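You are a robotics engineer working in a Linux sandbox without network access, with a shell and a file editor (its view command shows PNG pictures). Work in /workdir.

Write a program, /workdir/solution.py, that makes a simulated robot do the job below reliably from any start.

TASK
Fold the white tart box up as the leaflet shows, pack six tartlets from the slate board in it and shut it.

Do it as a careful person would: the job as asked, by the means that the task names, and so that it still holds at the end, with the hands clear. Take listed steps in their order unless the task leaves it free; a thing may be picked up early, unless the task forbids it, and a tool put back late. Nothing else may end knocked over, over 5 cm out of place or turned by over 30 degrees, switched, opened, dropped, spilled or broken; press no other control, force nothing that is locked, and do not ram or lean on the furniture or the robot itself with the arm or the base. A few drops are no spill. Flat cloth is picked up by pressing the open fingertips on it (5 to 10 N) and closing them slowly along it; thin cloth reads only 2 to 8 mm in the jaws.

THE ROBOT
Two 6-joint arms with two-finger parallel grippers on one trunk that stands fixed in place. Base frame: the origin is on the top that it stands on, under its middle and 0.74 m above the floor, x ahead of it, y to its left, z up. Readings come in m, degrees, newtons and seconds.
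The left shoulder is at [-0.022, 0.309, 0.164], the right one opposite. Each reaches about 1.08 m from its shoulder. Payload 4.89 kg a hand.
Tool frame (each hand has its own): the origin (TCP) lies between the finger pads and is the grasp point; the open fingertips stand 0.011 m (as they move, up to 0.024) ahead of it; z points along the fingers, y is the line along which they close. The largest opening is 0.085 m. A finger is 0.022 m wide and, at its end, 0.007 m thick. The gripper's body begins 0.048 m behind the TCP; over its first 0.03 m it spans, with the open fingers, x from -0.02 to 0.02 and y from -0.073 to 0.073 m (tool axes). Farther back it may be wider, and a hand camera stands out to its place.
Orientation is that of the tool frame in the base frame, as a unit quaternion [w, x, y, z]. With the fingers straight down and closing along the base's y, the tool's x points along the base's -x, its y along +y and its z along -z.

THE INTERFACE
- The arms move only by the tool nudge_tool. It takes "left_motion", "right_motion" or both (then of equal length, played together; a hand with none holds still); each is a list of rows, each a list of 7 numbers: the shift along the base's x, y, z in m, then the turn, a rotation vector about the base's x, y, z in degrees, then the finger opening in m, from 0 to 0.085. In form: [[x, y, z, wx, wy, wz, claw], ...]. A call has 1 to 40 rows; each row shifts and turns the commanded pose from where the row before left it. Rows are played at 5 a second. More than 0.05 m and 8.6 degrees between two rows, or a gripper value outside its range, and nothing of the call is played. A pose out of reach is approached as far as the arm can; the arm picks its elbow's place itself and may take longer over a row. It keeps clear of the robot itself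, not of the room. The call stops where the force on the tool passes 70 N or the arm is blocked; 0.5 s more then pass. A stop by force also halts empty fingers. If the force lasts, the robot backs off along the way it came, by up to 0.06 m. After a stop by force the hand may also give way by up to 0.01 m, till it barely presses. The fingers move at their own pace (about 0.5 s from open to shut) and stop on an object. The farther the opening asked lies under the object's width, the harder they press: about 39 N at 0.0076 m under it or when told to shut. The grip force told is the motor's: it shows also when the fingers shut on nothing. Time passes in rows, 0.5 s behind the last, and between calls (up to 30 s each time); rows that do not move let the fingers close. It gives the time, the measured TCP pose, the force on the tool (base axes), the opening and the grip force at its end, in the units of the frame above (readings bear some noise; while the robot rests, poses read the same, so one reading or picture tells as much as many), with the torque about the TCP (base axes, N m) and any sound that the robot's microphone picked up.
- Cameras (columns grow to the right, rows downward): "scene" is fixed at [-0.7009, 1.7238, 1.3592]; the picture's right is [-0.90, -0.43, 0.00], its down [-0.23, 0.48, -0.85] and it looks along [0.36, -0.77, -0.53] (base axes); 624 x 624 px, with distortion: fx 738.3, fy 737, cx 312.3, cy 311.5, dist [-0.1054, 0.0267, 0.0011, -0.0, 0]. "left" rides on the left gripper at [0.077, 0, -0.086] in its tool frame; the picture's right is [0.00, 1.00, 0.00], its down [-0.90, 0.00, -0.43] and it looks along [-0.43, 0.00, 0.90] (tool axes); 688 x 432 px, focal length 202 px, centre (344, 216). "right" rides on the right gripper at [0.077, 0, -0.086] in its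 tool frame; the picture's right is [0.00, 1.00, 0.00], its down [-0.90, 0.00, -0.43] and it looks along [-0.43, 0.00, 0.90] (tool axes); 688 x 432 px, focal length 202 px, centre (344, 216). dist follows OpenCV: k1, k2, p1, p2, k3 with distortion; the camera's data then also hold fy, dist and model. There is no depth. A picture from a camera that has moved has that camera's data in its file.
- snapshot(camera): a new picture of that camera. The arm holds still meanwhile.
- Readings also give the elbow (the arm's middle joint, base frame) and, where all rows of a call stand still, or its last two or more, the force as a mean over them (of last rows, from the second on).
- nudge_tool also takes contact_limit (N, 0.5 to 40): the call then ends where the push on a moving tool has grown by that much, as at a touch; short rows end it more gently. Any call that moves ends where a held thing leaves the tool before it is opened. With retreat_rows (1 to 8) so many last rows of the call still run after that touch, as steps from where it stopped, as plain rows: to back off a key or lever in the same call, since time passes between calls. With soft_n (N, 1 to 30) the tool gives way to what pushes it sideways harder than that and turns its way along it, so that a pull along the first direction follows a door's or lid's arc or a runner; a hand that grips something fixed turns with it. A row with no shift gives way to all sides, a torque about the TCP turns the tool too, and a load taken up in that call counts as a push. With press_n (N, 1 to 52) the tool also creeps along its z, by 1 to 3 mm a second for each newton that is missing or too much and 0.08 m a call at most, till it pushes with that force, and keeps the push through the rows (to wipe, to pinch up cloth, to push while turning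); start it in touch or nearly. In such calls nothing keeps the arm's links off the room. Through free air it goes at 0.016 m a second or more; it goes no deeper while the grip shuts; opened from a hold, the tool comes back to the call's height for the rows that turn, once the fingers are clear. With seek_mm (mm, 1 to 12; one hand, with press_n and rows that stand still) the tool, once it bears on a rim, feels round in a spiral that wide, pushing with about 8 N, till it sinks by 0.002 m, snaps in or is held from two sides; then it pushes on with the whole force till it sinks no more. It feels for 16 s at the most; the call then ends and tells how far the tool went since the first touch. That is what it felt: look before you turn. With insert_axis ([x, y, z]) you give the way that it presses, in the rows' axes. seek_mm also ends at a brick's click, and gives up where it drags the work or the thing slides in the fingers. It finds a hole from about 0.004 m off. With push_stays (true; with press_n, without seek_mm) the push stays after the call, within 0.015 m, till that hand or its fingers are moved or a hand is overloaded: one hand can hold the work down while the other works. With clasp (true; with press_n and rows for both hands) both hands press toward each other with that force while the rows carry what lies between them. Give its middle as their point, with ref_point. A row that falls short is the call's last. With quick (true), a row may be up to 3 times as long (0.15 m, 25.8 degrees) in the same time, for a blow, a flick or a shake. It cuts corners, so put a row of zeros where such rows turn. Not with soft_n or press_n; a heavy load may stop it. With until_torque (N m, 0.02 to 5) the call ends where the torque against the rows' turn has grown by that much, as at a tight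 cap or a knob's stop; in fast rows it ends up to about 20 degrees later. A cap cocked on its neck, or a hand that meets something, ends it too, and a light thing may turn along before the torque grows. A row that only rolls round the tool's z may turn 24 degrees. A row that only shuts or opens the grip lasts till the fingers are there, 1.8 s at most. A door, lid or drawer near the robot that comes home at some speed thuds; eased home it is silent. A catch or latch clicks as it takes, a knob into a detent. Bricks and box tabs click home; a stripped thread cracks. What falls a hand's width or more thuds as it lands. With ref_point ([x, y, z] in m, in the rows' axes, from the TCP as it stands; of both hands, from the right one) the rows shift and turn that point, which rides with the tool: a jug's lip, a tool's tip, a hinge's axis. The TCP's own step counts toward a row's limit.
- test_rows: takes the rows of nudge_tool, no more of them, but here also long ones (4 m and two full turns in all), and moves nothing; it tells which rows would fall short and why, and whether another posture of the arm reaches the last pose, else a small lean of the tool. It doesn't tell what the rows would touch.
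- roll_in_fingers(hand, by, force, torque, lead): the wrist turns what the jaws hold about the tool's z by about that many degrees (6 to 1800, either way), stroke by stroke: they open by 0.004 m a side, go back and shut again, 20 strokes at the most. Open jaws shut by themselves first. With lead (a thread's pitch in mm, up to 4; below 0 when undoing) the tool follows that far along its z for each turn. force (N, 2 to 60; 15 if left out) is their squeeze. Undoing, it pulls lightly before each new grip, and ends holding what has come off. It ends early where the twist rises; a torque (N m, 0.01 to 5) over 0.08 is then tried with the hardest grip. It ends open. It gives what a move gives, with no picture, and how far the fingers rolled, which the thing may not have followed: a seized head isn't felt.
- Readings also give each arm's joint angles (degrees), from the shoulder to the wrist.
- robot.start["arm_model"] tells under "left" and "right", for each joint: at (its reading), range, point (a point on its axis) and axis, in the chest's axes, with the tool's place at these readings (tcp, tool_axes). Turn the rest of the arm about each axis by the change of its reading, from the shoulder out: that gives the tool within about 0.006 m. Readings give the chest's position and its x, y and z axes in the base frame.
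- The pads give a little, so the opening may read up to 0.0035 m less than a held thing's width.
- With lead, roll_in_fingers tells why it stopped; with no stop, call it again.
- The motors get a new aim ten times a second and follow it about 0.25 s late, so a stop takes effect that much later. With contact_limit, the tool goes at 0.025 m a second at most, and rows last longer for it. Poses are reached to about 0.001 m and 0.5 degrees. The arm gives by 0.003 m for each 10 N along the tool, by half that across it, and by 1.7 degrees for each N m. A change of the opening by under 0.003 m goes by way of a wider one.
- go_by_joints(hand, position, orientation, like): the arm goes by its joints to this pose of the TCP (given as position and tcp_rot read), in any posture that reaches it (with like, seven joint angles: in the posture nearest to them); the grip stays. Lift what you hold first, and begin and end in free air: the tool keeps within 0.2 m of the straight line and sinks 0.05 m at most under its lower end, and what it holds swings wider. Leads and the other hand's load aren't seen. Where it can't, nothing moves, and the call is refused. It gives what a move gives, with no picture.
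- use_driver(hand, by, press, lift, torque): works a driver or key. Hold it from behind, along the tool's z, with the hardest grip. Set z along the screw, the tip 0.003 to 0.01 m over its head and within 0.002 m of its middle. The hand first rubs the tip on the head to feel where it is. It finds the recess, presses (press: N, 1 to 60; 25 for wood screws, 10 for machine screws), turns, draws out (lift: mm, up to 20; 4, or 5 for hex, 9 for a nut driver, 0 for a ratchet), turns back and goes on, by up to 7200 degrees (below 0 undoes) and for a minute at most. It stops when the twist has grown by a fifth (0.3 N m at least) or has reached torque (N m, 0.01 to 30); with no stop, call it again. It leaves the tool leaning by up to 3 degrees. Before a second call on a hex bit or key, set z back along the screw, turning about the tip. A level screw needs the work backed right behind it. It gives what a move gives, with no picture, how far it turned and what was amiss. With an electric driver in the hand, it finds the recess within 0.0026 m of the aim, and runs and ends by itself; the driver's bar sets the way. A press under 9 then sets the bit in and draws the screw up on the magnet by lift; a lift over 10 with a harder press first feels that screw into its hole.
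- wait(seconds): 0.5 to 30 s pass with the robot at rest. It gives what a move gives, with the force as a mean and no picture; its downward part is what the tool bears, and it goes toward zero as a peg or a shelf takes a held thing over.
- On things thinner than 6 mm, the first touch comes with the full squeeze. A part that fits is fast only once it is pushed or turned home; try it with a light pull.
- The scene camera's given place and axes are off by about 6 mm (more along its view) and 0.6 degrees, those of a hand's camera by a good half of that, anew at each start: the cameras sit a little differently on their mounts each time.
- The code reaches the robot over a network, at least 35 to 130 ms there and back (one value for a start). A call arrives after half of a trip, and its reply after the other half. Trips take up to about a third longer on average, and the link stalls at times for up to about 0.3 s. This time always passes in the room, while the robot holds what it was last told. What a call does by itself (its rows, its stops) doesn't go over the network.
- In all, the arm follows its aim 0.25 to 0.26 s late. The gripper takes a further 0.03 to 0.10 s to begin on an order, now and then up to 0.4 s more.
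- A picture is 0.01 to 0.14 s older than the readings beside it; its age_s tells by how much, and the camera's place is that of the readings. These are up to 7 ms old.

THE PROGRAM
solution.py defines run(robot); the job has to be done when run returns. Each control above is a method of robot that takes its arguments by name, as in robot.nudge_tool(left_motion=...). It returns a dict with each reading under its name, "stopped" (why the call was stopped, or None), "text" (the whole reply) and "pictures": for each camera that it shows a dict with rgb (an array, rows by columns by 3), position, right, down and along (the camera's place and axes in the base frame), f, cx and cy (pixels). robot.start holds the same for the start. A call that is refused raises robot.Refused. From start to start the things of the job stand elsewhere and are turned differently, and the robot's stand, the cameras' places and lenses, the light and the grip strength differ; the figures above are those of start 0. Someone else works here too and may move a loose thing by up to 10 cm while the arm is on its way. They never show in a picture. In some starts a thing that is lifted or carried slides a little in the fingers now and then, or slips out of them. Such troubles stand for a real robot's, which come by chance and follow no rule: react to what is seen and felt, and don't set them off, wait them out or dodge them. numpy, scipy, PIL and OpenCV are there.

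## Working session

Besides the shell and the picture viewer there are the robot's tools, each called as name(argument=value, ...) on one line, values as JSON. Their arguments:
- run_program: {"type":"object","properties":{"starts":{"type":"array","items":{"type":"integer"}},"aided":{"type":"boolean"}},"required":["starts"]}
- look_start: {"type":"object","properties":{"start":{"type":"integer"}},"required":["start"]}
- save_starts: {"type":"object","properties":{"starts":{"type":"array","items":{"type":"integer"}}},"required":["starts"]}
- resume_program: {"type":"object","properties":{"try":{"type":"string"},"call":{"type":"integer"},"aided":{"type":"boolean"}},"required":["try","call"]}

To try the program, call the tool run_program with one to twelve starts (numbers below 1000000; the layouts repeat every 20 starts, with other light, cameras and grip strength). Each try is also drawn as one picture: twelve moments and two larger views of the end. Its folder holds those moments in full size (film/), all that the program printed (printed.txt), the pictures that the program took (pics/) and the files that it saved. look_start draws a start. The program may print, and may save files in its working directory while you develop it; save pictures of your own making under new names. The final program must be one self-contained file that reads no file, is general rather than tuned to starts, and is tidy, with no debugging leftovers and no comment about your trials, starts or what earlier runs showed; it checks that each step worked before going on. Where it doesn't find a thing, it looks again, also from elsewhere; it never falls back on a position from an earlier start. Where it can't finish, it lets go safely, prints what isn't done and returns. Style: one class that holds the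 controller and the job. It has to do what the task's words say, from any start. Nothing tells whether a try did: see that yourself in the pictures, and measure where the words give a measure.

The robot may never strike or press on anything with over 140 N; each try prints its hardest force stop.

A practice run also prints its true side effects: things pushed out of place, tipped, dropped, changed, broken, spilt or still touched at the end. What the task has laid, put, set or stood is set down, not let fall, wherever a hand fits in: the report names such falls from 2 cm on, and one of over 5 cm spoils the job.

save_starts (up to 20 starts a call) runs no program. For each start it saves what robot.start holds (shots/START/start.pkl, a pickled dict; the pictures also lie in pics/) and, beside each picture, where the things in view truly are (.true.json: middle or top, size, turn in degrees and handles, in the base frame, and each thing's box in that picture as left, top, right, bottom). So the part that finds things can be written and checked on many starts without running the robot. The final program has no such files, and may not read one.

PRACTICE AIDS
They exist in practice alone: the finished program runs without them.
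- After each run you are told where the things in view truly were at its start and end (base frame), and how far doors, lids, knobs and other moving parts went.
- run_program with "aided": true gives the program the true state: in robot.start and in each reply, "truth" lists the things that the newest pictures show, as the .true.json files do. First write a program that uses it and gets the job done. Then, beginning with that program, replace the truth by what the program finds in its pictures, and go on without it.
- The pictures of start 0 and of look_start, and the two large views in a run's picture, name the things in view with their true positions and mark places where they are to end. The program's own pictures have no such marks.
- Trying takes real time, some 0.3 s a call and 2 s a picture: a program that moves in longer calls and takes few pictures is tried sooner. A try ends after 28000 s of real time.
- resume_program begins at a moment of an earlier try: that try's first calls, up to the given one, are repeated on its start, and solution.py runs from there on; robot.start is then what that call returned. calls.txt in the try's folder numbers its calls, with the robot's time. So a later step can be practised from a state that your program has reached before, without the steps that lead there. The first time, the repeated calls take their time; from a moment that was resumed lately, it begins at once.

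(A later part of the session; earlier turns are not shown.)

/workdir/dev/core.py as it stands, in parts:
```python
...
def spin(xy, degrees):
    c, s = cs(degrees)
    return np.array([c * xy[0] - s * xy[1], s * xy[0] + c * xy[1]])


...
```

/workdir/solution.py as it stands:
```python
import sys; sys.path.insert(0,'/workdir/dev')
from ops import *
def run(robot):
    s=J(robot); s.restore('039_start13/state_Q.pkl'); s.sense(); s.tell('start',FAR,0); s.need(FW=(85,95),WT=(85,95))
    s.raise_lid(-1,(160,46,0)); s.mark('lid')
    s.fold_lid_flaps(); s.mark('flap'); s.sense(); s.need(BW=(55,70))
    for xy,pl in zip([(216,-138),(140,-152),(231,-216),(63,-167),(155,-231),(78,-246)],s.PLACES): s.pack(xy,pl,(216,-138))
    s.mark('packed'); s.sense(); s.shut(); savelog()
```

resume_program(try="039_start13", call=223, aided=true)

```text
start 13: the program crashed; ended at 527 s after 29 calls; force stops 0; side effects: tart box lid is still touched; tart box right dust is still touched; tart box left dust is still touched; tart box flap is still touched; picture: runs/050_start13/film.png
truly, at the start (base frame, m): white tart box middle [0.066, 0.167, 0.002], turned -11.0 degrees; tartlet middle [0.216, -0.138, 0.021], turned 109.0 degrees; white tart box inside top [0.066, 0.169, 0.003], turned -11.0 degrees; tartlet middle [0.231, -0.216, 0.021], turned 156.0 degrees; tartlet middle [0.155, -0.231, 0.021], turned 62.0 degrees; tartlet middle [0.078, -0.246, 0.021], turned -32.0 degrees; tartlet middle [0.063, -0.167, 0.021], turned -79.0 degrees; tartlet middle [0.14, -0.152, 0.021], turned 15.0 degrees; tart box leaflet middle [0.451, 0.106, 0.133], turned -95.0 degrees; white tart box right front ear middle [0.171, 0.037, 0.002], turned to -0.0 degrees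 (shut 90.0, open 0.0); white tart box right side middle [0.192, 0.142, 0.002], turned to 0.0 degrees (shut 90.0, open 0.0); slate board middle [0.147, -0.192, 0.006], turned -79.0 degrees; white tart box right back ear middle [0.213, 0.243, 0.002], turned to 0.0 degrees (shut 90.0, open 0.0); white tart box wall top middle [0.04, 0.04, 0.002], turned to -0.0 degrees (shut 90.0, open 0.0); white tart box inner wall middle [0.035, 0.015, 0.002], turned to 0.0 degrees (shut 90.0, open 0.0); white tart box front wall middle [0.045, 0.065, 0.002], turned to -0.0 degrees (shut 90.0, open 0.0)
truly, at the end (base frame, m): white tart box middle [0.166, 0.052, 0.002], turned 3.0 degrees; tartlet middle [0.216, -0.138, 0.021], turned 109.0 degrees; white tart box inside top [0.166, 0.054, 0.004], turned 3.0 degrees; tartlet middle [0.231, -0.216, 0.021], turned 156.0 degrees; tartlet middle [0.155, -0.231, 0.021], turned 62.0 degrees; tartlet middle [0.078, -0.246, 0.021], turned -32.0 degrees; tartlet middle [0.063, -0.167, 0.021], turned -79.0 degrees; tartlet middle [0.14, -0.152, 0.021], turned 15.0 degrees; white tart box right lid wing middle [0.258, 0.142, 0.126], turned to 109.8 degrees (shut 90.0, open 0.0); white tart box left lid wing middle [0.042, 0.147, 0.126], turned to -2.7 degrees (shut 90.0, open 0.0); white tart box lid flap middle [0.162, 0.161, 0.216], turned to 2.5 degrees (shut 90.0, open 0.0); white tart box lid middle [0.161, 0.153, 0.122], turned to 10.2 degrees (shut 90.0, open 0.0); white tart box right back ear middle [0.243, 0.136, 0.025], turned to 88.3 degrees (shut 90.0, open 0.0); white tart box left back ear middle [0.081, 0.127, 0.026], turned to 88.3 degrees (shut 90.0, open 0.0); white tart box back wall middle [0.161, 0.14, 0.024], turned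 to 74.4 degrees (shut 90.0, open 0.0); white tart box right side middle [0.273, 0.058, 0.024], turned to 89.1 degrees (shut 90.0, open 0.0)
truly, parts that move: white tart box right front ear turns from 90 (shut) to 0 (open) degrees: -0 at the start, -0 to 90 on the way, 89.6 at the end; white tart box right side turns from 90 (shut) to 0 (open) degrees: 0 at the start, 0 to 89.3 on the way, 89.1 at the end; white tart box right back ear turns from 90 (shut) to 0 (open) degrees: 0 at the start, 0 to 88.8 on the way, 88.3 at the end; white tart box wall top turns from 90 (shut) to 0 (open) degrees: -0 at the start, -0 to 90.4 on the way, 88.7 at the end; white tart box inner wall turns from 90 (shut) to 0 (open) degrees: 0 at the start, 0 to 90.4 on the way, 90.4 at the end; white tart box front wall turns from 90 (shut) to 0 (open) degrees: -0 at the start, -0 to 90.5 on the way, 89.3 at the end; white tart box lid turns from 90 (shut) to 0 (open) degrees: 0.2 at the start, -9.9 to 10.9 on the way, 10.2 at the end; white tart box right lid wing turns from 90 (shut) to 0 (open) degrees: 0.1 at the start, -0.4 to 111.4 on the way, 109.8 at the end
.7, 14.0] F[0.1, 0.0, -0.1] w9.8 BW=-17 LID=-10 FL=-1 [158.9, 19.3, -0.1] tilt26
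6:beside [-173.0, 194.4, 88.5] F[-0.7, 0.7, -0.1] w60.6 BW=-8 LW=-1 [158.6, 19.0, -0.4] tilt27
8:slot [-112.2, 195.5, 88.8] F[-2.5, 0.9, 0.8] w9.6 LID=-5 LW=-1 [168.0, 25.0, -5.6] tilt26
9:level [-113.6, 164.5, 106.3] F[-0.8, 1.4, -1.1] w10.1 LID=11 FL=-1 LW=2 [158.7, 30.7, -0.4] tilt2
10:up [-124.2, 84.6, 162.3] F[-0.5, 1.8, -0.2] w9.5 BW=80 LID=8 FL=-1 LW=2 [160.4, 45.4, 0.3] tilt1
11:held [-126.1, 103.7, 159.8] F[0.7, -0.5, 0.0] w3.5 LID=9 FL=-1 LW=-0 [159.9, 45.2, 0.5] tilt1
13:letgo [43.9, -78.6, 84.3] F[0.4, -0.3, 0.5] w30.4 BW=74 LID=9 FL=-1 LW=-1 [159.6, 45.3, 0.4] tilt1
19:other [126.4, 103.0, 159.2] F[-0.4, 0.3, -0.1] w3.1 BW=74 LID=10 LW=0 RW=-0 [159.2, 44.4, -0.2] tilt1
== lid at call 19
20:wing [92.2, 82.0, 161.5] F[-6.7, -1.2, -0.9] w4.0 BW=73 LID=10 FL=-1 RW=111 [162.3, 45.4, 0.8] tilt1
23:free [115.3, 88.7, 241.1] F[0.8, 0.7, 1.2] w24.0 BW=73 LID=10 FL=-1 RW=57 [159.6, 46.1, 1.1] tilt1
25:astride [106.9, 96.1, 163.9] F[0.4, 0.3, -1.1] w85.0 BW=73 LID=10 FL=-1 RW=57 [159.6, 45.9, 1.1] tilt1
26:pinch90 [80.7, 88.5, 165.6] F[0.4, 1.4, 0.0] w71.3 BW=74 LID=10 FL=-1 RW=60 [159.6, 44.9, 1.1] tilt1
27:pinch120 [71.9, 91.3, 165.5] F[2.6, 4.1, -1.1] w59.6 BW=73 LID=10 FL=-1 RW=86 [162.3, 49.4, 3.0] tilt1
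28:pinch170 [73.2, 98.3, 163.5] F[-11.6, -0.8, -0.0] w36.3 BW=74 LID=10 FL=3 RW=110 [165.6, 51.9, 3.2] 
29:flat [73.7, 98.8, 163.4] F[-12.9, -1.8, -0.3] w36.3 BW=74 LID=10 FL=2 RW=110 [166.1, 52.2, 3.1] 
Traceback (most recent call last):
  File "solution.py", line 6, in run
    s.fold_lid_flaps(); s.mark('flap'); s.sense(); s.need(BW=(55,70))
    ~~~~~~~~~~~~~~~~^^
  File "/workdir/dev/ops.py", line 158, in fold_lid_flaps
    s.fold_wing(1)
    ~~~~~~~~~~~^^^
  File "/workdir/dev/ops.py", line 151, in fold_wing
    s.move(hand,s.pinch_pose(sg,176,-10),rest=3); s.tell('flat',hand,0,k); s.need(**{k[-2:]:(150,190)})
                                                                           ~~~~~~^^^^^^^^^^^^^^^^^^^^^^
  File "/workdir/dev/dv.py", line 48, in need
    if k in P and not a<=P[k]['now']<=b: savelog(); raise Trouble(f'{k} {P[k]["now"]}')
                                                    ^^^^^^^^^^^^^^^^^^^^^^^^^^^^^^^^^^^
core.Trouble: RW 109.8
```

```bash
cd /workdir; d=$(ls -d runs/* | tail -1); echo $d; sed -n '/== lid/,/== packed/p' $d/printed.txt | grep -v '^  File\|^    ' | cut -c1-125 | head -70
```

```text
runs/050_start13
== lid at call 19
20:wing [92.2, 82.0, 161.5] F[-6.7, -1.2, -0.9] w4.0 BW=73 LID=10 FL=-1 RW=111 [162.3, 45.4, 0.8] tilt1
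23:free [115.3, 88.7, 241.1] F[0.8, 0.7, 1.2] w24.0 BW=73 LID=10 FL=-1 RW=57 [159.6, 46.1, 1.1] tilt1
25:astride [106.9, 96.1, 163.9] F[0.4, 0.3, -1.1] w85.0 BW=73 LID=10 FL=-1 RW=57 [159.6, 45.9, 1.1] tilt1
26:pinch90 [80.7, 88.5, 165.6] F[0.4, 1.4, 0.0] w71.3 BW=74 LID=10 FL=-1 RW=60 [159.6, 44.9, 1.1] tilt1
27:pinch120 [71.9, 91.3, 165.5] F[2.6, 4.1, -1.1] w59.6 BW=73 LID=10 FL=-1 RW=86 [162.3, 49.4, 3.0] tilt1
28:pinch170 [73.2, 98.3, 163.5] F[-11.6, -0.8, -0.0] w36.3 BW=74 LID=10 FL=3 RW=110 [165.6, 51.9, 3.2] 
29:flat [73.7, 98.8, 163.4] F[-12.9, -1.8, -0.3] w36.3 BW=74 LID=10 FL=2 RW=110 [166.1, 52.2, 3.1] 
Traceback (most recent call last):
core.Trouble: RW 109.8
```

```bash
cd /workdir; cat > /tmp/t6.py <<'E'
import sys; sys.path.insert(0,'/workdir/dev')
from dv import *
import json,glob,collections
R=collections.defaultdict(list)
for f in glob.glob('shots/*/pics/*.true.json'):
    d=json.load(open(f)); d=d['things'] if isinstance(d,dict) else d
    b=[t for t in d if t['name']=='white tart box']
    if not b: continue
    b=b[0]
    for t in d:
        if 'pivot' in t:
            q=lambda k:spin((np.array(t[k][:2])-b['centre'][:2])*1000,-b['yaw'])
            R[t['name'][15:]].append([*q('pivot'),*q('centre'),*(np.array(t['size'])*1000)])
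for k,v in R.items(): print(k,len(v),np.round(np.mean(v,0),1).tolist())
print([t for t in d if 'wing' in t['name']][:1])
E
python /tmp/t6.py
```

```text
Traceback (most recent call last):
  File "/tmp/t6.py", line 13, in <module>
    R[t['name'][15:]].append([*q('pivot'),*q('centre'),*(np.array(t['size'])*1000)])
                                                                  ~^^^^^^^^
KeyError: 'size'
```

```bash
cd /workdir; sed -i "s/,\*(np.array(t\['size'\])\*1000)\]/]/" /tmp/t6.py; python /tmp/t6.py
```

```text
right front ear 33 [129.6, -78.3, 128.8, -106.9]
left front ear 12 [-129.7, -78.2, -128.9, -107.0]
left side 6 [-106.4, -0.4, -128.9, -0.3]
left back ear 6 [-130.5, 77.4, -129.9, 103.0]
front wall 27 [-0.0, -81.5, -0.1, -104.2]
wall top 27 [0.0, -126.7, -0.1, -130.0]
inner wall 27 [-0.0, -133.4, -0.1, -155.4]
left lid wing 3 [-103.4, 202.6, -120.6, 205.1]
back wall 3 [-0.7, 81.8, -0.9, 104.3]
right side 24 [106.3, -0.1, 129.0, -0.1]
right back ear 15 [129.8, 78.2, 129.0, 103.5]
[]
```

```bash
cd /workdir; ls; ls dev; wc -l dev/*.py solution.py; cat dev/core.py
```

```text
dev
pics
runs
shots
solution.py
start0
__pycache__
an.py
card.py
core.py
dry.py
dv.py
geo.py
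lib.py
model.py
ops.py
space.py
   58 dev/an.py
   55 dev/card.py
  199 dev/core.py
   49 dev/dry.py
   59 dev/dv.py
   13 dev/geo.py
  133 dev/lib.py
   73 dev/model.py
  213 dev/ops.py
   36 dev/space.py
    8 solution.py
  896 total
import re

import numpy as np
from scipy.spatial.transform import Rotation

NEAR, FAR = "near", "far"
UP = np.array([0.0, 0.0, 1.0])
DOWNWARD = np.diag([-1.0, 1.0, -1.0])
NEAR_FOOT = np.array([60.0, 420.0])
ELBOW_ROOM = 272


class Trouble(Exception):
    """A step did not work."""


def turn(axis, degrees):
    axis = np.asarray(axis, float)
    return Rotation.from_rotvec(axis / np.linalg.norm(axis) * np.radians(degrees)).as_matrix()


def cs(degrees):
    return np.cos(np.radians(degrees)), np.sin(np.radians(degrees))


def spin(xy, degrees):
    c, s = cs(degrees)
    return np.array([c * xy[0] - s * xy[1], s * xy[0] + c * xy[1]])


def attitude(pose):
    """Tool axes of a pose [x, y, z, lean x, lean y, roll, opening]."""
    lean = Rotation.from_rotvec(np.radians([-pose[4], pose[3], 0.0])).as_matrix()
    return lean @ turn(UP, pose[5]) @ DOWNWARD


def tip_offset(opening, finger):
    depth = np.interp(opening, [0, 20, 40, 60, 85], [24, 24.2, 22.5, 19, 11])
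    return np.array([0.0, finger * opening / 2, depth])


def lean_and_roll(axes, about):
    """Lean and roll of tool axes; of the rolls that fit, the one nearest to about."""
    tilt = np.degrees(np.arccos(np.clip(-axes[2, 2], -1, 1)))
    lean = -axes[:2, 2] * tilt / max(np.hypot(*axes[:2, 2]), 1e-9)
    across = attitude([0, 0, 0, *lean, 0]).T @ axes[:, 1]
    return lean, about + (np.degrees(np.arctan2(across[0], across[1])) - about + 180) % 360 - 180


def hand_pose(tip, lean=(0, 0), roll=0, opening=0, finger=0):
    pose = np.array([0, 0, 0, lean[0], lean[1], roll, opening], float)
    pose[:3] = np.asarray(tip, float) - attitude(pose) @ tip_offset(opening, finger)
    return pose


class Core:
    def __init__(self, robot, mirrored=False):
        self.robot = robot
        self.reply = robot.start
        self.box = np.zeros(3)
        self.face(mirrored)

    def face(self, mirrored):
        self.mirror = np.array([1.0, -1.0 if mirrored else 1.0, 1.0])
        self.side = {NEAR: "right", FAR: "left"} if mirrored else {NEAR: "left", FAR: "right"}
        self.aim = {}
        for hand in (NEAR, FAR):
            self.aim[hand] = self.measured(hand)

    def reading(self, hand, name):
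        return self.reply[self.side[hand] + "_" + name]

    def measured(self, hand):
        w, x, y, z = self.reading(hand, "tcp_rot")
        axes = Rotation.from_quat([x, y, z, w]).as_matrix() * np.outer(self.mirror, self.mirror)
        joints = self.reading(hand, "joint angles")
        lean, roll = lean_and_roll(axes, (joints[6] - joints[0]) * (1 if hand == NEAR else -1))
        return np.array([*(1000 * self.mirror * self.reading(hand, "position")), *lean, roll,
                         np.clip(1000 * self.reading(hand, "grip_width"), 0, 85)])

    def force(self, hand):
        """Force on a hand in the box's axes."""
        key = self.side[hand] + "_mean force"
        force = self.mirror * (self.reply[key] if key in self.reply else self.reading(hand, "ft_force"))
        return np.array([*spin(force, -self.box[2]), force[2]])

    def at(self, tip, lean=(0, 0), roll=0, opening=0, finger=0):
        """Hand pose for a fingertip place, lean and roll given in the box's frame."""
        yaw = self.box[2]
        return hand_pose([*(self.box[:2] + spin(tip, yaw)), tip[2]], spin(lean, yaw), roll + yaw, opening, finger)

    def tip(self, hand, finger=0):
        pose = self.measured(hand)
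        point = pose[:3] + attitude(pose) @ tip_offset(pose[6], finger)
        return np.array([*spin(point[:2] - self.box[:2], -self.box[2]), point[2]])

    def row(self, a, b):
        twist = Rotation.from_matrix(attitude(b) @ attitude(a).T).as_rotvec(degrees=True)
        twist *= self.mirror * self.mirror[1]
        return [*map(float, (b - a)[:3] * self.mirror / 1000), *map(float, twist), float(np.clip(b[6], 0, 85) / 1000)]

    @staticmethod
    def steps(path, step, turn_step):
        poses = [path[0]]
        for goal in path[1:]:
            change = goal - poses[-1]
            swing = np.hypot(*change[3:5]) + abs(change[5])
            count = int(np.ceil(max(np.linalg.norm(change[:3]) / step, swing / turn_step, 1e-6)))
            poses += list(np.linspace(poses[-1], goal, count + 1)[1:])
        return poses

    def move(self, hand, *path, step=40, turn_step=8, rest=0, carrying=False, **options):
        """Moves a hand through the poses; tells whether it came to the end without a stop."""
        poses = self.steps([self.aim[hand], *path], step, turn_step)
        poses += [poses[-1]] * rest
        while len(poses) > 1:
            part = poses[:41]
            self.send(hand, part, [self.row(a, b) for a, b in zip(part, part[1:])], options)
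            self.aim[hand] = part[-1]
            stop = self.reply["stopped"]
            if stop or "press_n" in options:
                self.aim[hand] = np.append(self.measured(hand)[:6], part[-1][6])
            if stop and (carrying or "left the tool" not in stop):
                return False
            if stop:
                done = int(re.search(r"row (\d+)", stop).group(1))
                poses = self.steps([self.aim[hand], *poses[min(done + 1, len(poses) - 1):]], step, turn_step)
            else:
                poses = poses[40:]
        return True

    def move_both(self, paths, step=40, turn_step=8):
        """Moves both hands together through as many poses each."""
        poses = {NEAR: [self.aim[NEAR]], FAR: [self.aim[FAR]]}
        for goals in zip(paths[NEAR], paths[FAR]):
            count = max(len(self.steps([poses[hand][-1], goal], step, turn_step)) for hand, goal in zip(poses, goals))
            for hand, goal in zip(poses, goals):
                poses[hand] += list(np.linspace(poses[hand][-1], goal, count)[1:])
        rows = {hand: [self.row(a, b) for a, b in zip(part, part[1:])] for hand, part in poses.items()}
        self.send(NEAR, poses[NEAR], rows[NEAR], {self.side[FAR] + "_motion": rows[FAR]})
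        for hand, part in poses.items():
            self.aim[hand] = np.append(self.measured(hand)[:6], part[-1][6]) if self.reply["stopped"] else part[-1]
        return not self.reply["stopped"]

    def send(self, hand, part, rows, options):
        self.reply = self.robot.nudge_tool(**{self.side[hand] + "_motion": rows}, **options)

    def shifted(self, hand, dx=0, dy=0, dz=0, opening=None):
        pose = self.aim[hand] + [dx, dy, dz, 0, 0, 0, 0]
        if opening is not None:
            pose[6] = opening
        return pose

    def miss(self, hand):
        return np.linalg.norm((self.measured(hand) - self.aim[hand])[:3])

    def settle(self, hand):
        """Brings a hand that is in free air exactly to its aim."""
        goal = self.aim[hand]
        for _ in range(3):
            if self.miss(hand) > 1.5:
                self.move(hand, rest=3)
            if self.miss(hand) <= 1.5:
                return True
            self.aim[hand] = np.append(self.measured(hand)[:6], goal[6])
            self.move(hand, goal, step=10, rest=1)
        return self.miss(hand) <= 3

    def way_round(self, start, goal):
        """Poses that keep the near hand at a distance from its own shoulder."""
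        ends = [pose[:2] - NEAR_FOOT for pose in (start, goal)]
        bearings = [np.arctan2(x, -y) for x, y in ends]
        radii = [max(np.linalg.norm(end), ELBOW_ROOM) for end in ends]
        count = int(abs(bearings[1] - bearings[0]) / 0.2)
        poses = []
        for share in np.linspace(0, 1, count + 2)[1:-1] if count > 1 else []:
            pose = start + share * (goal - start)
            bearing, radius = np.interp(share, [0, 1], bearings), np.interp(share, [0, 1], radii)
            pose[:2] = NEAR_FOOT + radius * np.array([np.sin(bearing), -np.cos(bearing)])
            pose[3:5] = start[3:5] * max(0, 1 - 3 * share) + goal[3:5] * max(0, 3 * share - 2)
            poses.append(pose)
        return poses

    def travel(self, hand, goal, height=150):
        """Up, across and down to a pose."""
        start, over = self.aim[hand].copy(), goal.copy()
        start[2] = max(start[2], height)
        over[2] = max(over[2], height)
        between = self.way_round(start, over) if hand == NEAR else []
        return (self.move(hand, start, *between, over) and self.settle(hand)
                and self.move(hand, goal, step=25, rest=1) and self.settle(hand))

    def press(self, hand, newtons, **options):
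        return self.move(hand, rest=4, press_n=newtons, insert_axis=[0, 0, -1], **options)

    def hold(self, hand, uv, lean, roll, newtons=30):
        self.travel(hand, self.at((*uv, 12), lean, roll))
        self.move(hand, self.at((*uv, -3), lean, roll), step=2, contact_limit=3)
        self.press(hand, newtons, push_stays=True)
```

```bash
cd /workdir; cat dev/ops.py; cat solution.py
```

```text
from dv import *
import card
def arc(out,hinge,along,r,deg,under=0):
    c,s=cs(deg); out=np.array(out,float); e=np.array([-out[1],out[0]])
    return np.array([*((hinge+r*c+under*s)*out+np.abs(e)*along),1.5+r*s-under*c])
class J(DevMixin,Core):
    WG=(45,10,180)
    def travel(s,hand,goal,height=150):
        ok=super().travel(hand,goal,height)
        if not ok: print('   !! travel failed',s.ncall,hand,np.round(goal).tolist(),np.round(s.measured(hand)).tolist()); savelog(); raise Trouble('travel')
        return ok
    def drag_to(s,goal,uv=(30,-30),lean=(5,-8)):
        for k in range(8):
            s.sense(); e=np.array(goal)-s.box[:2]
            if np.linalg.norm(e)<6: break
            d=e/0.8; d*=min(1,70/np.linalg.norm(d))
            roll=(np.degrees(np.arctan2(d[1],d[0]))-10)%180+10-s.box[2]
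            s.travel(FAR,s.at((*uv,12),lean,roll),90); s.move(FAR,s.at((*uv,-3),lean,roll),step=2,contact_limit=3); s.press(FAR,10)
            s.move(FAR,s.shifted(FAR,*d),step=4,press_n=10,insert_axis=[0,0,-1]); s.move(FAR,s.shifted(FAR,dz=20)); s.tell(f'drag {np.round(d)}',keys='x')
    def edge(s,point,out,lean,roll):
        """Shut fingers whose tip edge on the side away from out lies at the point."""
        pose=s.at(point,lean,roll); R=attitude(pose); o=np.array([*spin(out,s.box[2]),0])
        pose[:3]+=R[:,0]*11*np.sign(R[:,0]@o); return pose
    def catch_edge(s,hand,P,R,out,k,want=10):
        s.travel(hand,P(R+7,0,2,10),120)
        dz=-2.5
        for i in range(4):
            s.move(hand,P(R+7,0,2,dz),step=3,rest=2); f=s.force(hand)[2]
            if 1<f<6: break
            dz+=(f-3)/3.5 if f>1 else -1
        r=R-3
        for i in range(6):
            s.move(hand,P(r,0,2,dz),step=1.5,rest=2); f=s.force(hand)[:2]@out
            if abs(f-want)<2.5: break
            r-=np.clip((want-f)/2.5,-2,3)
        s.tell(f'edge dz{dz:.1f} r{r:.1f}',hand,0,k); return r+f/2.3-R,dz
    def fold_side(s,sg,top=140):
        out=np.array((sg,0)); v=10 if sg>0 else -22; roll=0 if sg>0 else -180; k='RS RF RB' if sg>0 else 'LS LF LB'
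        off=0
        def P(r,deg,lam,dz=0,under=0): return s.edge(arc(out,106.5+off,v,r,deg,under)+[0,0,dz],out,(sg*lam,0),roll)
        off,dz=s.catch_edge(NEAR,P,45.2,out,k); r=37.8
        s.move(NEAR,P(r,0,2,dz),step=2)
        s.move(NEAR,*[P(r,d,min(15,2+d*0.6),dz) for d in(8,14,20,26,32,38,44)],step=2,rest=2); s.tell(f'pass1 off{off:.1f}',NEAR,0,k)
        s.move(NEAR,P(46,20,10,-2),P(50,0,8,3),step=4); s.tell('back',NEAR,0,k)
        s.move(NEAR,P(38,0,10,3),step=3,rest=2); s.tell('under',NEAR,0,k); off-=2
        s.move(NEAR,*[P(rr,d,12) for rr,d in((39,10),(38,20),(37,30),(36,40))],step=2.5,rest=2); s.tell('40',NEAR,0,k)
        s.move(NEAR,*[P(rr,d,10) for rr,d in((36,50),(35,60),(34,70),(33,85))],*[P(33,d,6,0,1.5) for d in(105,120,132)],P(33,top,4,0,0),step=3,rest=6); s.tell('top',NEAR,0,k)
        s.move(NEAR,*[P(36,d,8,0,1.5) for d in(130,110,90,75)],P(45,70,8,30),step=6); s.tell('free',NEAR,0,k)
    def slide(s,hand,goal,tip,lean,roll):
        s.travel(hand,s.at(tip,lean,roll,34),110); s.move(hand,s.shifted(hand,opening=0),rest=2); s.tell('gripped',hand,0,'RS')
        path=[]
        for g in np.atleast_2d(goal):
            for b in np.linspace(s.box,g,4)[1:]:
                s.box=b; path.append(s.at(tip,lean,roll,0))
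        s.move(hand,*path,step=8,turn_step=2,rest=2); s.tell('slid',hand,0,'RS')
        s.move(hand,s.at(tip,lean,roll,30),rest=1); s.move(hand,s.at(np.add(tip,(0,0,50)),lean,roll,30),step=15); s.tell('letgo',hand,0,'RS')
    def ear_pose(s,sg,end,deg,leans,roll,z=14,back_off=False):
        lean=[np.interp(deg,[0,30,60,90,150],np.array(leans)[:,i]) for i in(0,1)]
        R=attitude([0,0,0,*lean,roll]); finger=-sg*np.sign(R[0,1]); rise=(44-z)/-R[2,2]
        corners=np.array([R@[x,finger*y,-h] for x in(-11,11) for y,h in((0,0),(7,0),(12,8),(12,rise),(0,rise))])
        c,si=cs(deg); along=np.array([-sg*si,end*c]); back=np.array([sg*c,end*si]); r=np.interp(deg,[90,150],[30,36])
        depth=corners[:,:2]@back; wgt=np.exp(-(depth-depth.min())/2); touch=wgt@corners[:,:2]/wgt.sum()
        tip=np.array([106.5*sg,78.2*end])+along*(r-touch@along)+back*(1.5-depth.min())
        outside=112 if back_off else np.interp(deg,[115,150],[126,109.5])
        opening=max(outside-sg*tip[0],0)*np.clip((deg-35)/35,0,1)
        return s.at((*tip,z),lean,roll,opening,finger)
    def fold_ear(s,hand,sg,end,leans,roll,z=14,top=165):
        k=('R' if sg>0 else 'L'); k=f"{k}S {k}{'F' if end<0 else 'B'}"
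        def P(deg,dz=0,b=False): return s.ear_pose(sg,end,deg,leans,roll,z,b)+[0,0,dz,0,0,0,0]
        s.travel(hand,P(-36,45),110); s.move(hand,P(-36),step=10)
        s.move(hand,*[P(d) for d in range(-20,91,10)],step=6,rest=2); s.tell('ear90',hand,0,k)
        s.move(hand,*[P(d) for d in np.linspace(100,top,7)],step=4,rest=6); s.tell('eartop',hand,0,k)
        s.move(hand,*[P(d,0,True) for d in(150,135,120,110,100,90,80)],P(74,0,True),P(74,55,True),step=8); s.tell('earfree',hand,0,k)
    def park_near(s): s.travel(NEAR,np.array([30,190,380,0,0,-90,0.]),200)
    def lift(s,hand,dz=60): s.move(hand,s.shifted(hand,dz=dz),step=15); s.settle(hand)
    def stand_back(s,roll=None):
        s.lift(FAR,70); s.travel(FAR,np.array([170,-20,150,0,-20,s.aim[FAR][5] if roll is None else roll,0.]))
    def raise_front(s,u=0):
        out=np.array((0,-1)); off=0; k='FW WT IW RS LS RF LF'
        def P(r,deg,lam,dz=0,under=0): return s.edge(arc(out,81.5+off,u,r,deg,under)+[0,0,dz],out,(0,-lam),90)
        off,dz=s.catch_edge(FAR,P,93.5,out,k,12); r=85.3
        s.move(FAR,P(r,0,2,dz),step=1.5,rest=1)
        s.move(FAR,*[P(rr,d,lam,dz) for rr,d,lam in((r,3,5),(r,6,9),(r-.5,9,13),(r-1,12,16),(83,15,18),(81,18,20),(78,22,20),(75,26,20))],step=1.5,rest=2); s.tell(f'pass1 off{off:.1f}',FAR,0,k)
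        s.move(FAR,P(84,16,20),P(96,8,18),P(99,0,14,5),step=4); s.tell('back',FAR,0,k); off=(off-2)/2-1
        s.move(FAR,P(84,0,14,5),step=3,rest=2); s.tell('under',FAR,0,k)
        for path in(((81,7),(78.5,15)),((76.5,30),),((75,45),(75,60)),((76,75),(77,95))):
            s.move(FAR,*[P(rr,d,26) for rr,d in path],step=3,rest=2); s.tell(f'{path[-1]}',FAR,0,k)
    def roll_front(s,u=0):
        k='FW WT IW RS LS RF LF'
        def T(v,z,lam=0,outer=None): return s.at((u,v,z),(0,-lam),180,0 if outer is None else (v-outer)/cs(lam)[0],-1)
        def go(*path,step=3): s.move(FAR,*[T(*p) for p in path],step=step,rest=2); s.tell(f'{path[-1]}',FAR,-1,k)
        go((-98,75,18),step=5); go((-80,79,18),(-68,76,15),(-65,65,10),(-67,53,3),(-73,47,0),(-72,36,0))
        go((-64,47,0),(-58,53,0),step=5); go((-56,52,-5,-99)); go((-54,49,12,-97),(-52,44,12,-85)); go((-50,30,6,-83),(-46,16,0,-83),(-46,5,0,-83))
        go((-60,5,0,-83),(-68,5,0,-83),step=2); go((-74,5,0,-82),(-79,5,0,-79),step=2)
    def lock_roll(s,u=0):
        k='FW WT IW RS LS RF LF'
        s.move(FAR,s.at((u,-79,6),(0,0),180,22),rest=1); s.tell('opened',FAR,0,k)
        s.move(FAR,s.at((u,-78,60),(0,0),180,20),s.at((u,-76,58),(0,0),180,0),step=10,rest=1); s.tell('above',FAR,0,k); s.need(FW=(85,95))
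        for z in(42,36):
            s.move(FAR,s.at((u,-76,z),(0,0),180,0),step=3,rest=2); s.tell(f'press{z}',FAR,0,k)
        s.move(FAR,s.at((u,-76,60),(0,0),180,0),step=8,rest=1); s.tell('pressed',FAR,0,k); s.need(FW=(85,95))
    def wall_grip(s,tilt=0,w=0,up=0):
        R=turn((1,0,0),tilt); pivot=np.array([s.WG[0],-83,0])
        return s.at(R@[0,4.8,14+up]+pivot,*lean_and_roll(R@attitude([0,0,0,s.WG[1],0,s.WG[2]]),s.WG[2]),w)
    def in_panel(s,panel,angles,point,lean,roll,opening,finger=0,twist=0):
        """Fingers along a lid panel, from its far end, closing across it; point is in the flat blank's axes."""
        R,t=card.frames(angles)[panel]; s.ang=angles; c,si=cs(lean); z=np.array([-si,-c,0]); y=np.array([0,0,-1.0 if abs(roll)<90 else 1.0])
        axes=R@turn((0,1,0),twist)@np.column_stack([np.cross(y,z),y,z])
        return s.at(R@np.array(point,float)+t,*lean_and_roll(axes,roll),opening,finger)
    def carry(s,hand,goals):
        path=[]
        for g in goals:
            for s.box in np.linspace(s.box,g,3)[1:]: path.append(s.wall_grip())
        s.move(hand,*path,step=10,turn_step=2,rest=2); s.tell('slid',hand,0,'RS')
    def side_grip(s,sg,tilt,BW,LID,psi,w,v=215,out=0):
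        k='RW' if sg>0 else 'LW'
        return s.in_panel(k,dict(base=tilt,BW=BW,LID=LID),(sg*(np.interp(psi,[15,60],[124,113])+out),v,1.5),sg*psi,0 if sg>0 else -180,w)
    def raise_lid(s,sg,station):
        hand,other=(FAR,NEAR) if sg>0 else (NEAR,FAR)
        k='BW LID FL '+('RW' if sg>0 else 'LW'); first=(28,-17,-10,90)
        s.move(other,*[s.wall_grip(a) for a in(7,14,21,28)],turn_step=4,rest=2); s.tell('tilted',other,0,k)
        goal=s.side_grip(sg,*first,60,out=60); top=np.array([20 if sg<0 else 380,140,300,0,0,goal[5],60])
        s.travel(hand,top,top[2]); s.move(hand,goal+[0,0,110,0,0,0,0],goal,rest=1); s.settle(hand); s.tell('beside',hand,0,k)
        s.move(hand,s.side_grip(sg,*first,60),step=12,rest=1); s.move(hand,s.side_grip(sg,*first,10),rest=1); s.tell('slot',hand,0,k)
        path=((21,-4,-3,90),(14,8,4,88),(7,18,8,85),(0,28,10,80),(0,45,10,70))
        s.move_both({hand:[s.side_grip(sg,*p,10) for p in path],other:[s.wall_grip(p[0]) for p in path]},step=10,turn_step=5); s.tell('level',hand,0,k); s.need(BW=(30,60))
        paths={hand:[],other:[]}
        for s.box,p in zip(np.linspace(s.box,station,5)[1:],((56,10,58,10,222),(67,10,45,10,229),(75,10,30,10,235),(82,10,15,10,241))):
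            paths[hand].append(s.side_grip(sg,0,*p)); paths[other].append(s.wall_grip())
        s.move_both(paths,step=10,turn_step=5); s.tell('up',hand,0,k); s.need(BW=(70,100))
        s.move(hand,s.wing_grip(sg,0,10),s.wing_grip(sg,0),step=8,rest=2); s.tell('held',hand,0,k)
        s.move(other,s.wall_grip(0,30),rest=1); s.move(other,s.wall_grip(0,30,70),step=15); s.tell('letgo',other,0,k)
        s.travel(other,s.wing_grip(-sg,0,50,60),250); s.move(other,s.wing_grip(-sg,0,50),step=12,rest=1); s.move(other,s.wing_grip(-sg,0),rest=2); s.tell('other',other,0,'BW LID LW RW')
    OPEN=dict(BW=75,LID=10)
    def wing_grip(s,sg,deg,w=0,up=0):
        k='RW' if sg>0 else 'LW'
        return s.in_panel(k,{**s.OPEN,k:deg},(126*sg,241+up,1.5),18*sg,0 if sg>0 else -180,w)
    def pinch_pose(s,sg,deg,more=0,up=0):
        deep=(sg<0)*np.clip((deg-125)/45,0,1)
        psi=np.interp(deg,[50,60,90,120,150,168],[46,52,45,34,15,0]); cp,sp=cs(psi); lam=np.interp(deg,[60,90,125],[28,30,35])+15*deep
        front=35.5*np.array(cs(deg))+1.5*np.array([sp,cp])+np.array([-cp,sp])*np.interp(deg,[60,90,120,150,180],[-2,3,4,5,7] if sg<0 else [-2,3,4,-2,-10])
        w=(front[1]+9.5*sp+1.5)/cp; mid=front-np.array([sp,cp])*w/2
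        return s.in_panel('LID',{**s.OPEN,'RW' if sg>0 else 'LW':deg},(sg*(103+mid[0]+up*.3),246-24*deep+up,1.5+mid[1]-more*.1),lam*sg,0 if sg>0 else -180,np.clip(w+more,0,85),0,sg*psi)
    def fold_wing(s,sg):
        hand=FAR if sg>0 else NEAR; k='BW LID FL '+('RW' if sg>0 else 'LW')
        s.move(hand,*[s.wing_grip(sg,a) for a in np.linspace(0,114,16)[1:]],rest=2); s.tell('wing',hand,0,k); s.need(**{k[-2:]:(100,130)})
        s.move(hand,*[s.wing_grip(sg,a) for a in(100,86,72,58)],rest=1); s.move(hand,s.wing_grip(sg,58,24),rest=1); s.move(hand,s.wing_grip(sg,58,24,up=80),step=20); s.tell('free',hand,0,k)
        s.move(hand,s.pinch_pose(sg,54,30,80),step=20,rest=1); s.move(hand,s.pinch_pose(sg,54,30),step=12,rest=1); s.tell('astride',hand,0,k); s.need(BW=(65,82))
        for d in((60,68,75,82,90),(105,120),(135,150,160,170)):
            s.move(hand,*[s.pinch_pose(sg,a) for a in d],step=3,turn_step=3,rest=2); s.tell(f'pinch{d[-1]}',hand,0,k)
        s.move(hand,s.pinch_pose(sg,176,-10),rest=3); s.tell('flat',hand,0,k); s.need(**{k[-2:]:(150,190)})
    def backrest(s,w=64,out=0,back=0):
        return s.in_panel('LID',dict(s.OPEN,RW=95,LW=95,FL=55),(-66-out*.77,222+out*.64,-back),-50,-180,w,-1)
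    def flap_grip(s,FL,w=0,out=0,lean=-10):
        return s.in_panel('FL',{**s.OPEN,'FL':FL,'RW':95},(55,294+out,1.5),lean,180,w)
    def fold_lid_flaps(s):
        k='BW LID FL RW LW'
        s.fold_wing(1)
        s.move(FAR,*[s.pinch_pose(1,a) for a in(170,150,135,120,105,90)],s.pinch_pose(1,88,16),step=5,turn_step=5,rest=1); s.tell('released',FAR,0,k); s.move(FAR,s.pinch_pose(1,88,16,90),step=20); s.tell('off',FAR,0,k)
        s.travel(FAR,s.flap_grip(0,44,45,18),290); s.move(FAR,s.flap_grip(0,44,0,18),step=12,rest=1); s.move(FAR,s.flap_grip(0,0,0,18),rest=2); s.tell('flapgrip',FAR,0,k)
        s.fold_wing(-1)
        s.OPEN=dict(BW=64,LID=6); s.move_both({NEAR:[s.pinch_pose(-1,176,-10)],FAR:[s.flap_grip(0,0,0,18)]},step=6,turn_step=3); s.tell('leant',NEAR,0,k)
        s.move(FAR,s.flap_grip(0,16,0,18),s.flap_grip(0,16),s.flap_grip(0),rest=2); s.tell('regrip',FAR,0,k)
        s.move(FAR,*[s.flap_grip(a) for a in np.linspace(0,105,15)[1:]],rest=4); s.tell('flap',FAR,0,k)
        s.move(FAR,*[s.flap_grip(a) for a in np.linspace(105,54,8)[1:]],rest=1); s.tell('back',FAR,0,k)
        s.move(FAR,s.flap_grip(54,24),rest=2); s.move(FAR,s.flap_grip(54,24,50),step=15); s.tell('free',FAR,0,k)
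    def tart_pose(s,xy,z,bearing,w,tilt):
        return hand_pose([*xy,z],tilt*np.array(cs(bearing)),bearing,w)
    def pick_plan(s,xy):
        def room(plan):
            b,tilt=plan; d=np.array(cs(b))*np.sin(np.radians(tilt))
            return min(np.linalg.norm(xy+266*d-[60,-420])-280,min(np.linalg.norm(xy+r*d) for r in(120,266))-100,0)*3-tilt-abs(b-30)*0.02
        return max([(b,t) for b in range(-40,181,10) for t in range(0,31,3)],key=room)
    PLACES=(((-60,30),150,-8),((-60,-26),45,4),((0,30),45,0),((60,30),30,-8),((0,-26),45,0),((60,-26),45,0))
    def pack(s,xy,place,spot):
        xy=np.array(xy); b,tilt=s.pick_plan(xy); uv,c,lean=place
        def P(xy,z,b,tilt,w): return s.tart_pose(xy,z+abs(tilt)/9,b,w,tilt)
        def grip(xy,b,tilt):
            s.move(FAR,P(xy,18,b,tilt,43),rest=3); print('   grip',b,tilt,np.round(s.measured(FAR),1).tolist(),s.reading(FAR,'gripper_force'),np.round(s.force(FAR),1))
        s.travel(FAR,P(xy,50,b,tilt,66),130); s.move(FAR,P(xy,18,b,tilt,66),step=8,rest=1); grip(xy,b,tilt)
        if tilt-lean>9:
            b2,t2=s.pick_plan(np.array(spot))
            s.move(FAR,P(xy,50,b,tilt,43),P(spot,50,b2,tilt,43),P(spot,24,b2,tilt,43),step=20,carrying=True); s.move(FAR,P(spot,17,b2,tilt,43),step=3,rest=1); print('   spot',np.round(s.force(FAR),1))
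            s.move(FAR,P(spot,17,b2,tilt,60),P(spot,18,b2,t2,60),turn_step=6); xy,b,tilt=spot,b2,t2; grip(xy,b,tilt)
        to=s.box[:2]+spin(uv,s.box[2]); c+=s.box[2]; gate=s.box[:2]+spin((20,-110),s.box[2])
        s.move(FAR,P(xy,80,b,tilt,43),P(gate,80,c,lean,43),P(to,75,c,lean,43),P(to,16,c,lean,43),step=25,rest=1,carrying=True); print('   over',np.round(s.measured(FAR),1).tolist(),s.reading(FAR,'gripper_force'),np.round(s.force(FAR),1))
        s.move(FAR,P(to,9,c,lean,43),step=3,rest=2); f=s.force(FAR)
        s.move(FAR,P(to,9,c,lean,56),rest=1); s.move(FAR,P(to,70,c,lean,56),P(gate,90,c,lean,56),step=20); print('   set',np.round(f,1),np.round(to),[np.round(np.array(t['centre'])*1000).tolist() for t in s.truth if t['name']=='tartlet' and abs(t['centre'][1]*1000*s.mirror[1]-to[1])+abs(t['centre'][0]*1000-to[0])<30])
    def over_lid(s,BW,LID,ly,w,back=0,up=0,FL=55):
        s.ang=dict(BW=BW,LID=LID,FL=FL,RW=95,LW=100); R,t=card.frames(s.ang)['LID']; c,si=cs(max(90-ly,BW+LID))
        return s.at(R@[35,280,0]+t+np.array([0,c,si])*(up-np.interp(LID,[40,60],[24,32]))+np.array([0,si,-c])*back,(0,ly),180,w,-1)
    def shut(s):
        k='BW LID FL RW LW'; P=s.over_lid
        s.travel(FAR,s.wall_grip(0,28,45),110); s.move(FAR,s.wall_grip(0,28,12),step=12,rest=1); s.move(FAR,s.wall_grip(0,0,12),rest=2); s.tell('wall',FAR,0,k)
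        s.move(NEAR,s.backrest(30),s.backrest(64),step=2,rest=2); s.tell('backrest',NEAR,-1,k)
        s.move(FAR,s.wall_grip(0,28,12),rest=1); s.move(FAR,s.wall_grip(0,28,70),step=15); s.tell('letgo',FAR,0,k); s.sense(); s.need(BW=(54,70))
        s.travel(FAR,P(64,6,-5,75,12,65),280); s.move(FAR,P(64,6,-5,75,12),step=12); s.move(FAR,P(64,6,-15,75,3),P(70,8,-25,75),step=5,turn_step=5,rest=1); s.tell('behind',FAR,-1,k)
        s.move(NEAR,s.backrest(85),rest=1); s.move(NEAR,s.backrest(85,100),step=20); s.move(NEAR,s.shifted(NEAR,dz=40)); s.tell('nearoff',NEAR,-1,k)
        for path in(((78,12,-38),(84,18,-42)),((87,30,-42),),((89,40,-38),(89,50,-33)),((89,65,-28),)):
            s.move(FAR,*[P(*p,75) for p in path],step=8,turn_step=4,rest=2); s.tell(f'{path[-1]}',FAR,-1,k)
        s.sense()
        s.travel(NEAR,s.at((-30,108,15),(0,0),-90),200); s.move(NEAR,s.at((-30,94,15),(0,0),-90),step=4,rest=2); s.tell('backstop',NEAR,0,k); s.mark('ajar')
        s.move(FAR,*[P(90,65+a,-30,w) for a,w in((0,66),(1,56),(2,48),(3,41),(5,34))],step=2,rest=3); s.tell('flapin',FAR,-1,k)
        for a in(76,79):
            s.move(FAR,P(90,a,-30,33),step=3,rest=2); s.tell(f'lid{a}',FAR,-1,k)
        s.move(FAR,P(90,81,-10,40),P(90,82,10,40),step=3,turn_step=5,rest=2); s.tell('rolled',FAR,-1,k)
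        s.move(FAR,P(90,91,10,40),step=3,rest=3); s.tell('down',FAR,-1,k)
        s.move(FAR,s.shifted(FAR,dz=60),step=10,rest=2); s.tell('faroff',FAR,-1,k)
        s.move(NEAR,s.shifted(NEAR,dy=15),s.shifted(NEAR,dy=15,dz=120),step=10,rest=2); s.tell('end',NEAR,0,k)
LBL=((-12,-22),(-20,-14),(-24,-4),(-22,-5),(-12,-15))
RBL=((6,-20),(14,-10),(14,-2),(10,-8),(8,-12))
LFL=((-6,0),(-8,-2),(-6,-4),(-6,-4),(-6,-2))
RFL=((10,-12),(10,-12),(8,-12),(5,-12),(5,-12))
import sys; sys.path.insert(0,'/workdir/dev')
from ops import *
def run(robot):
    s=J(robot); s.restore('039_start13/state_Q.pkl'); s.sense(); s.tell('start',FAR,0); s.need(FW=(85,95),WT=(85,95))
    s.raise_lid(-1,(160,46,0)); s.mark('lid')
    s.fold_lid_flaps(); s.mark('flap'); s.sense(); s.need(BW=(55,70))
    for xy,pl in zip([(216,-138),(140,-152),(231,-216),(63,-167),(155,-231),(78,-246)],s.PLACES): s.pack(xy,pl,(216,-138))
    s.mark('packed'); s.sense(); s.shut(); savelog()
```

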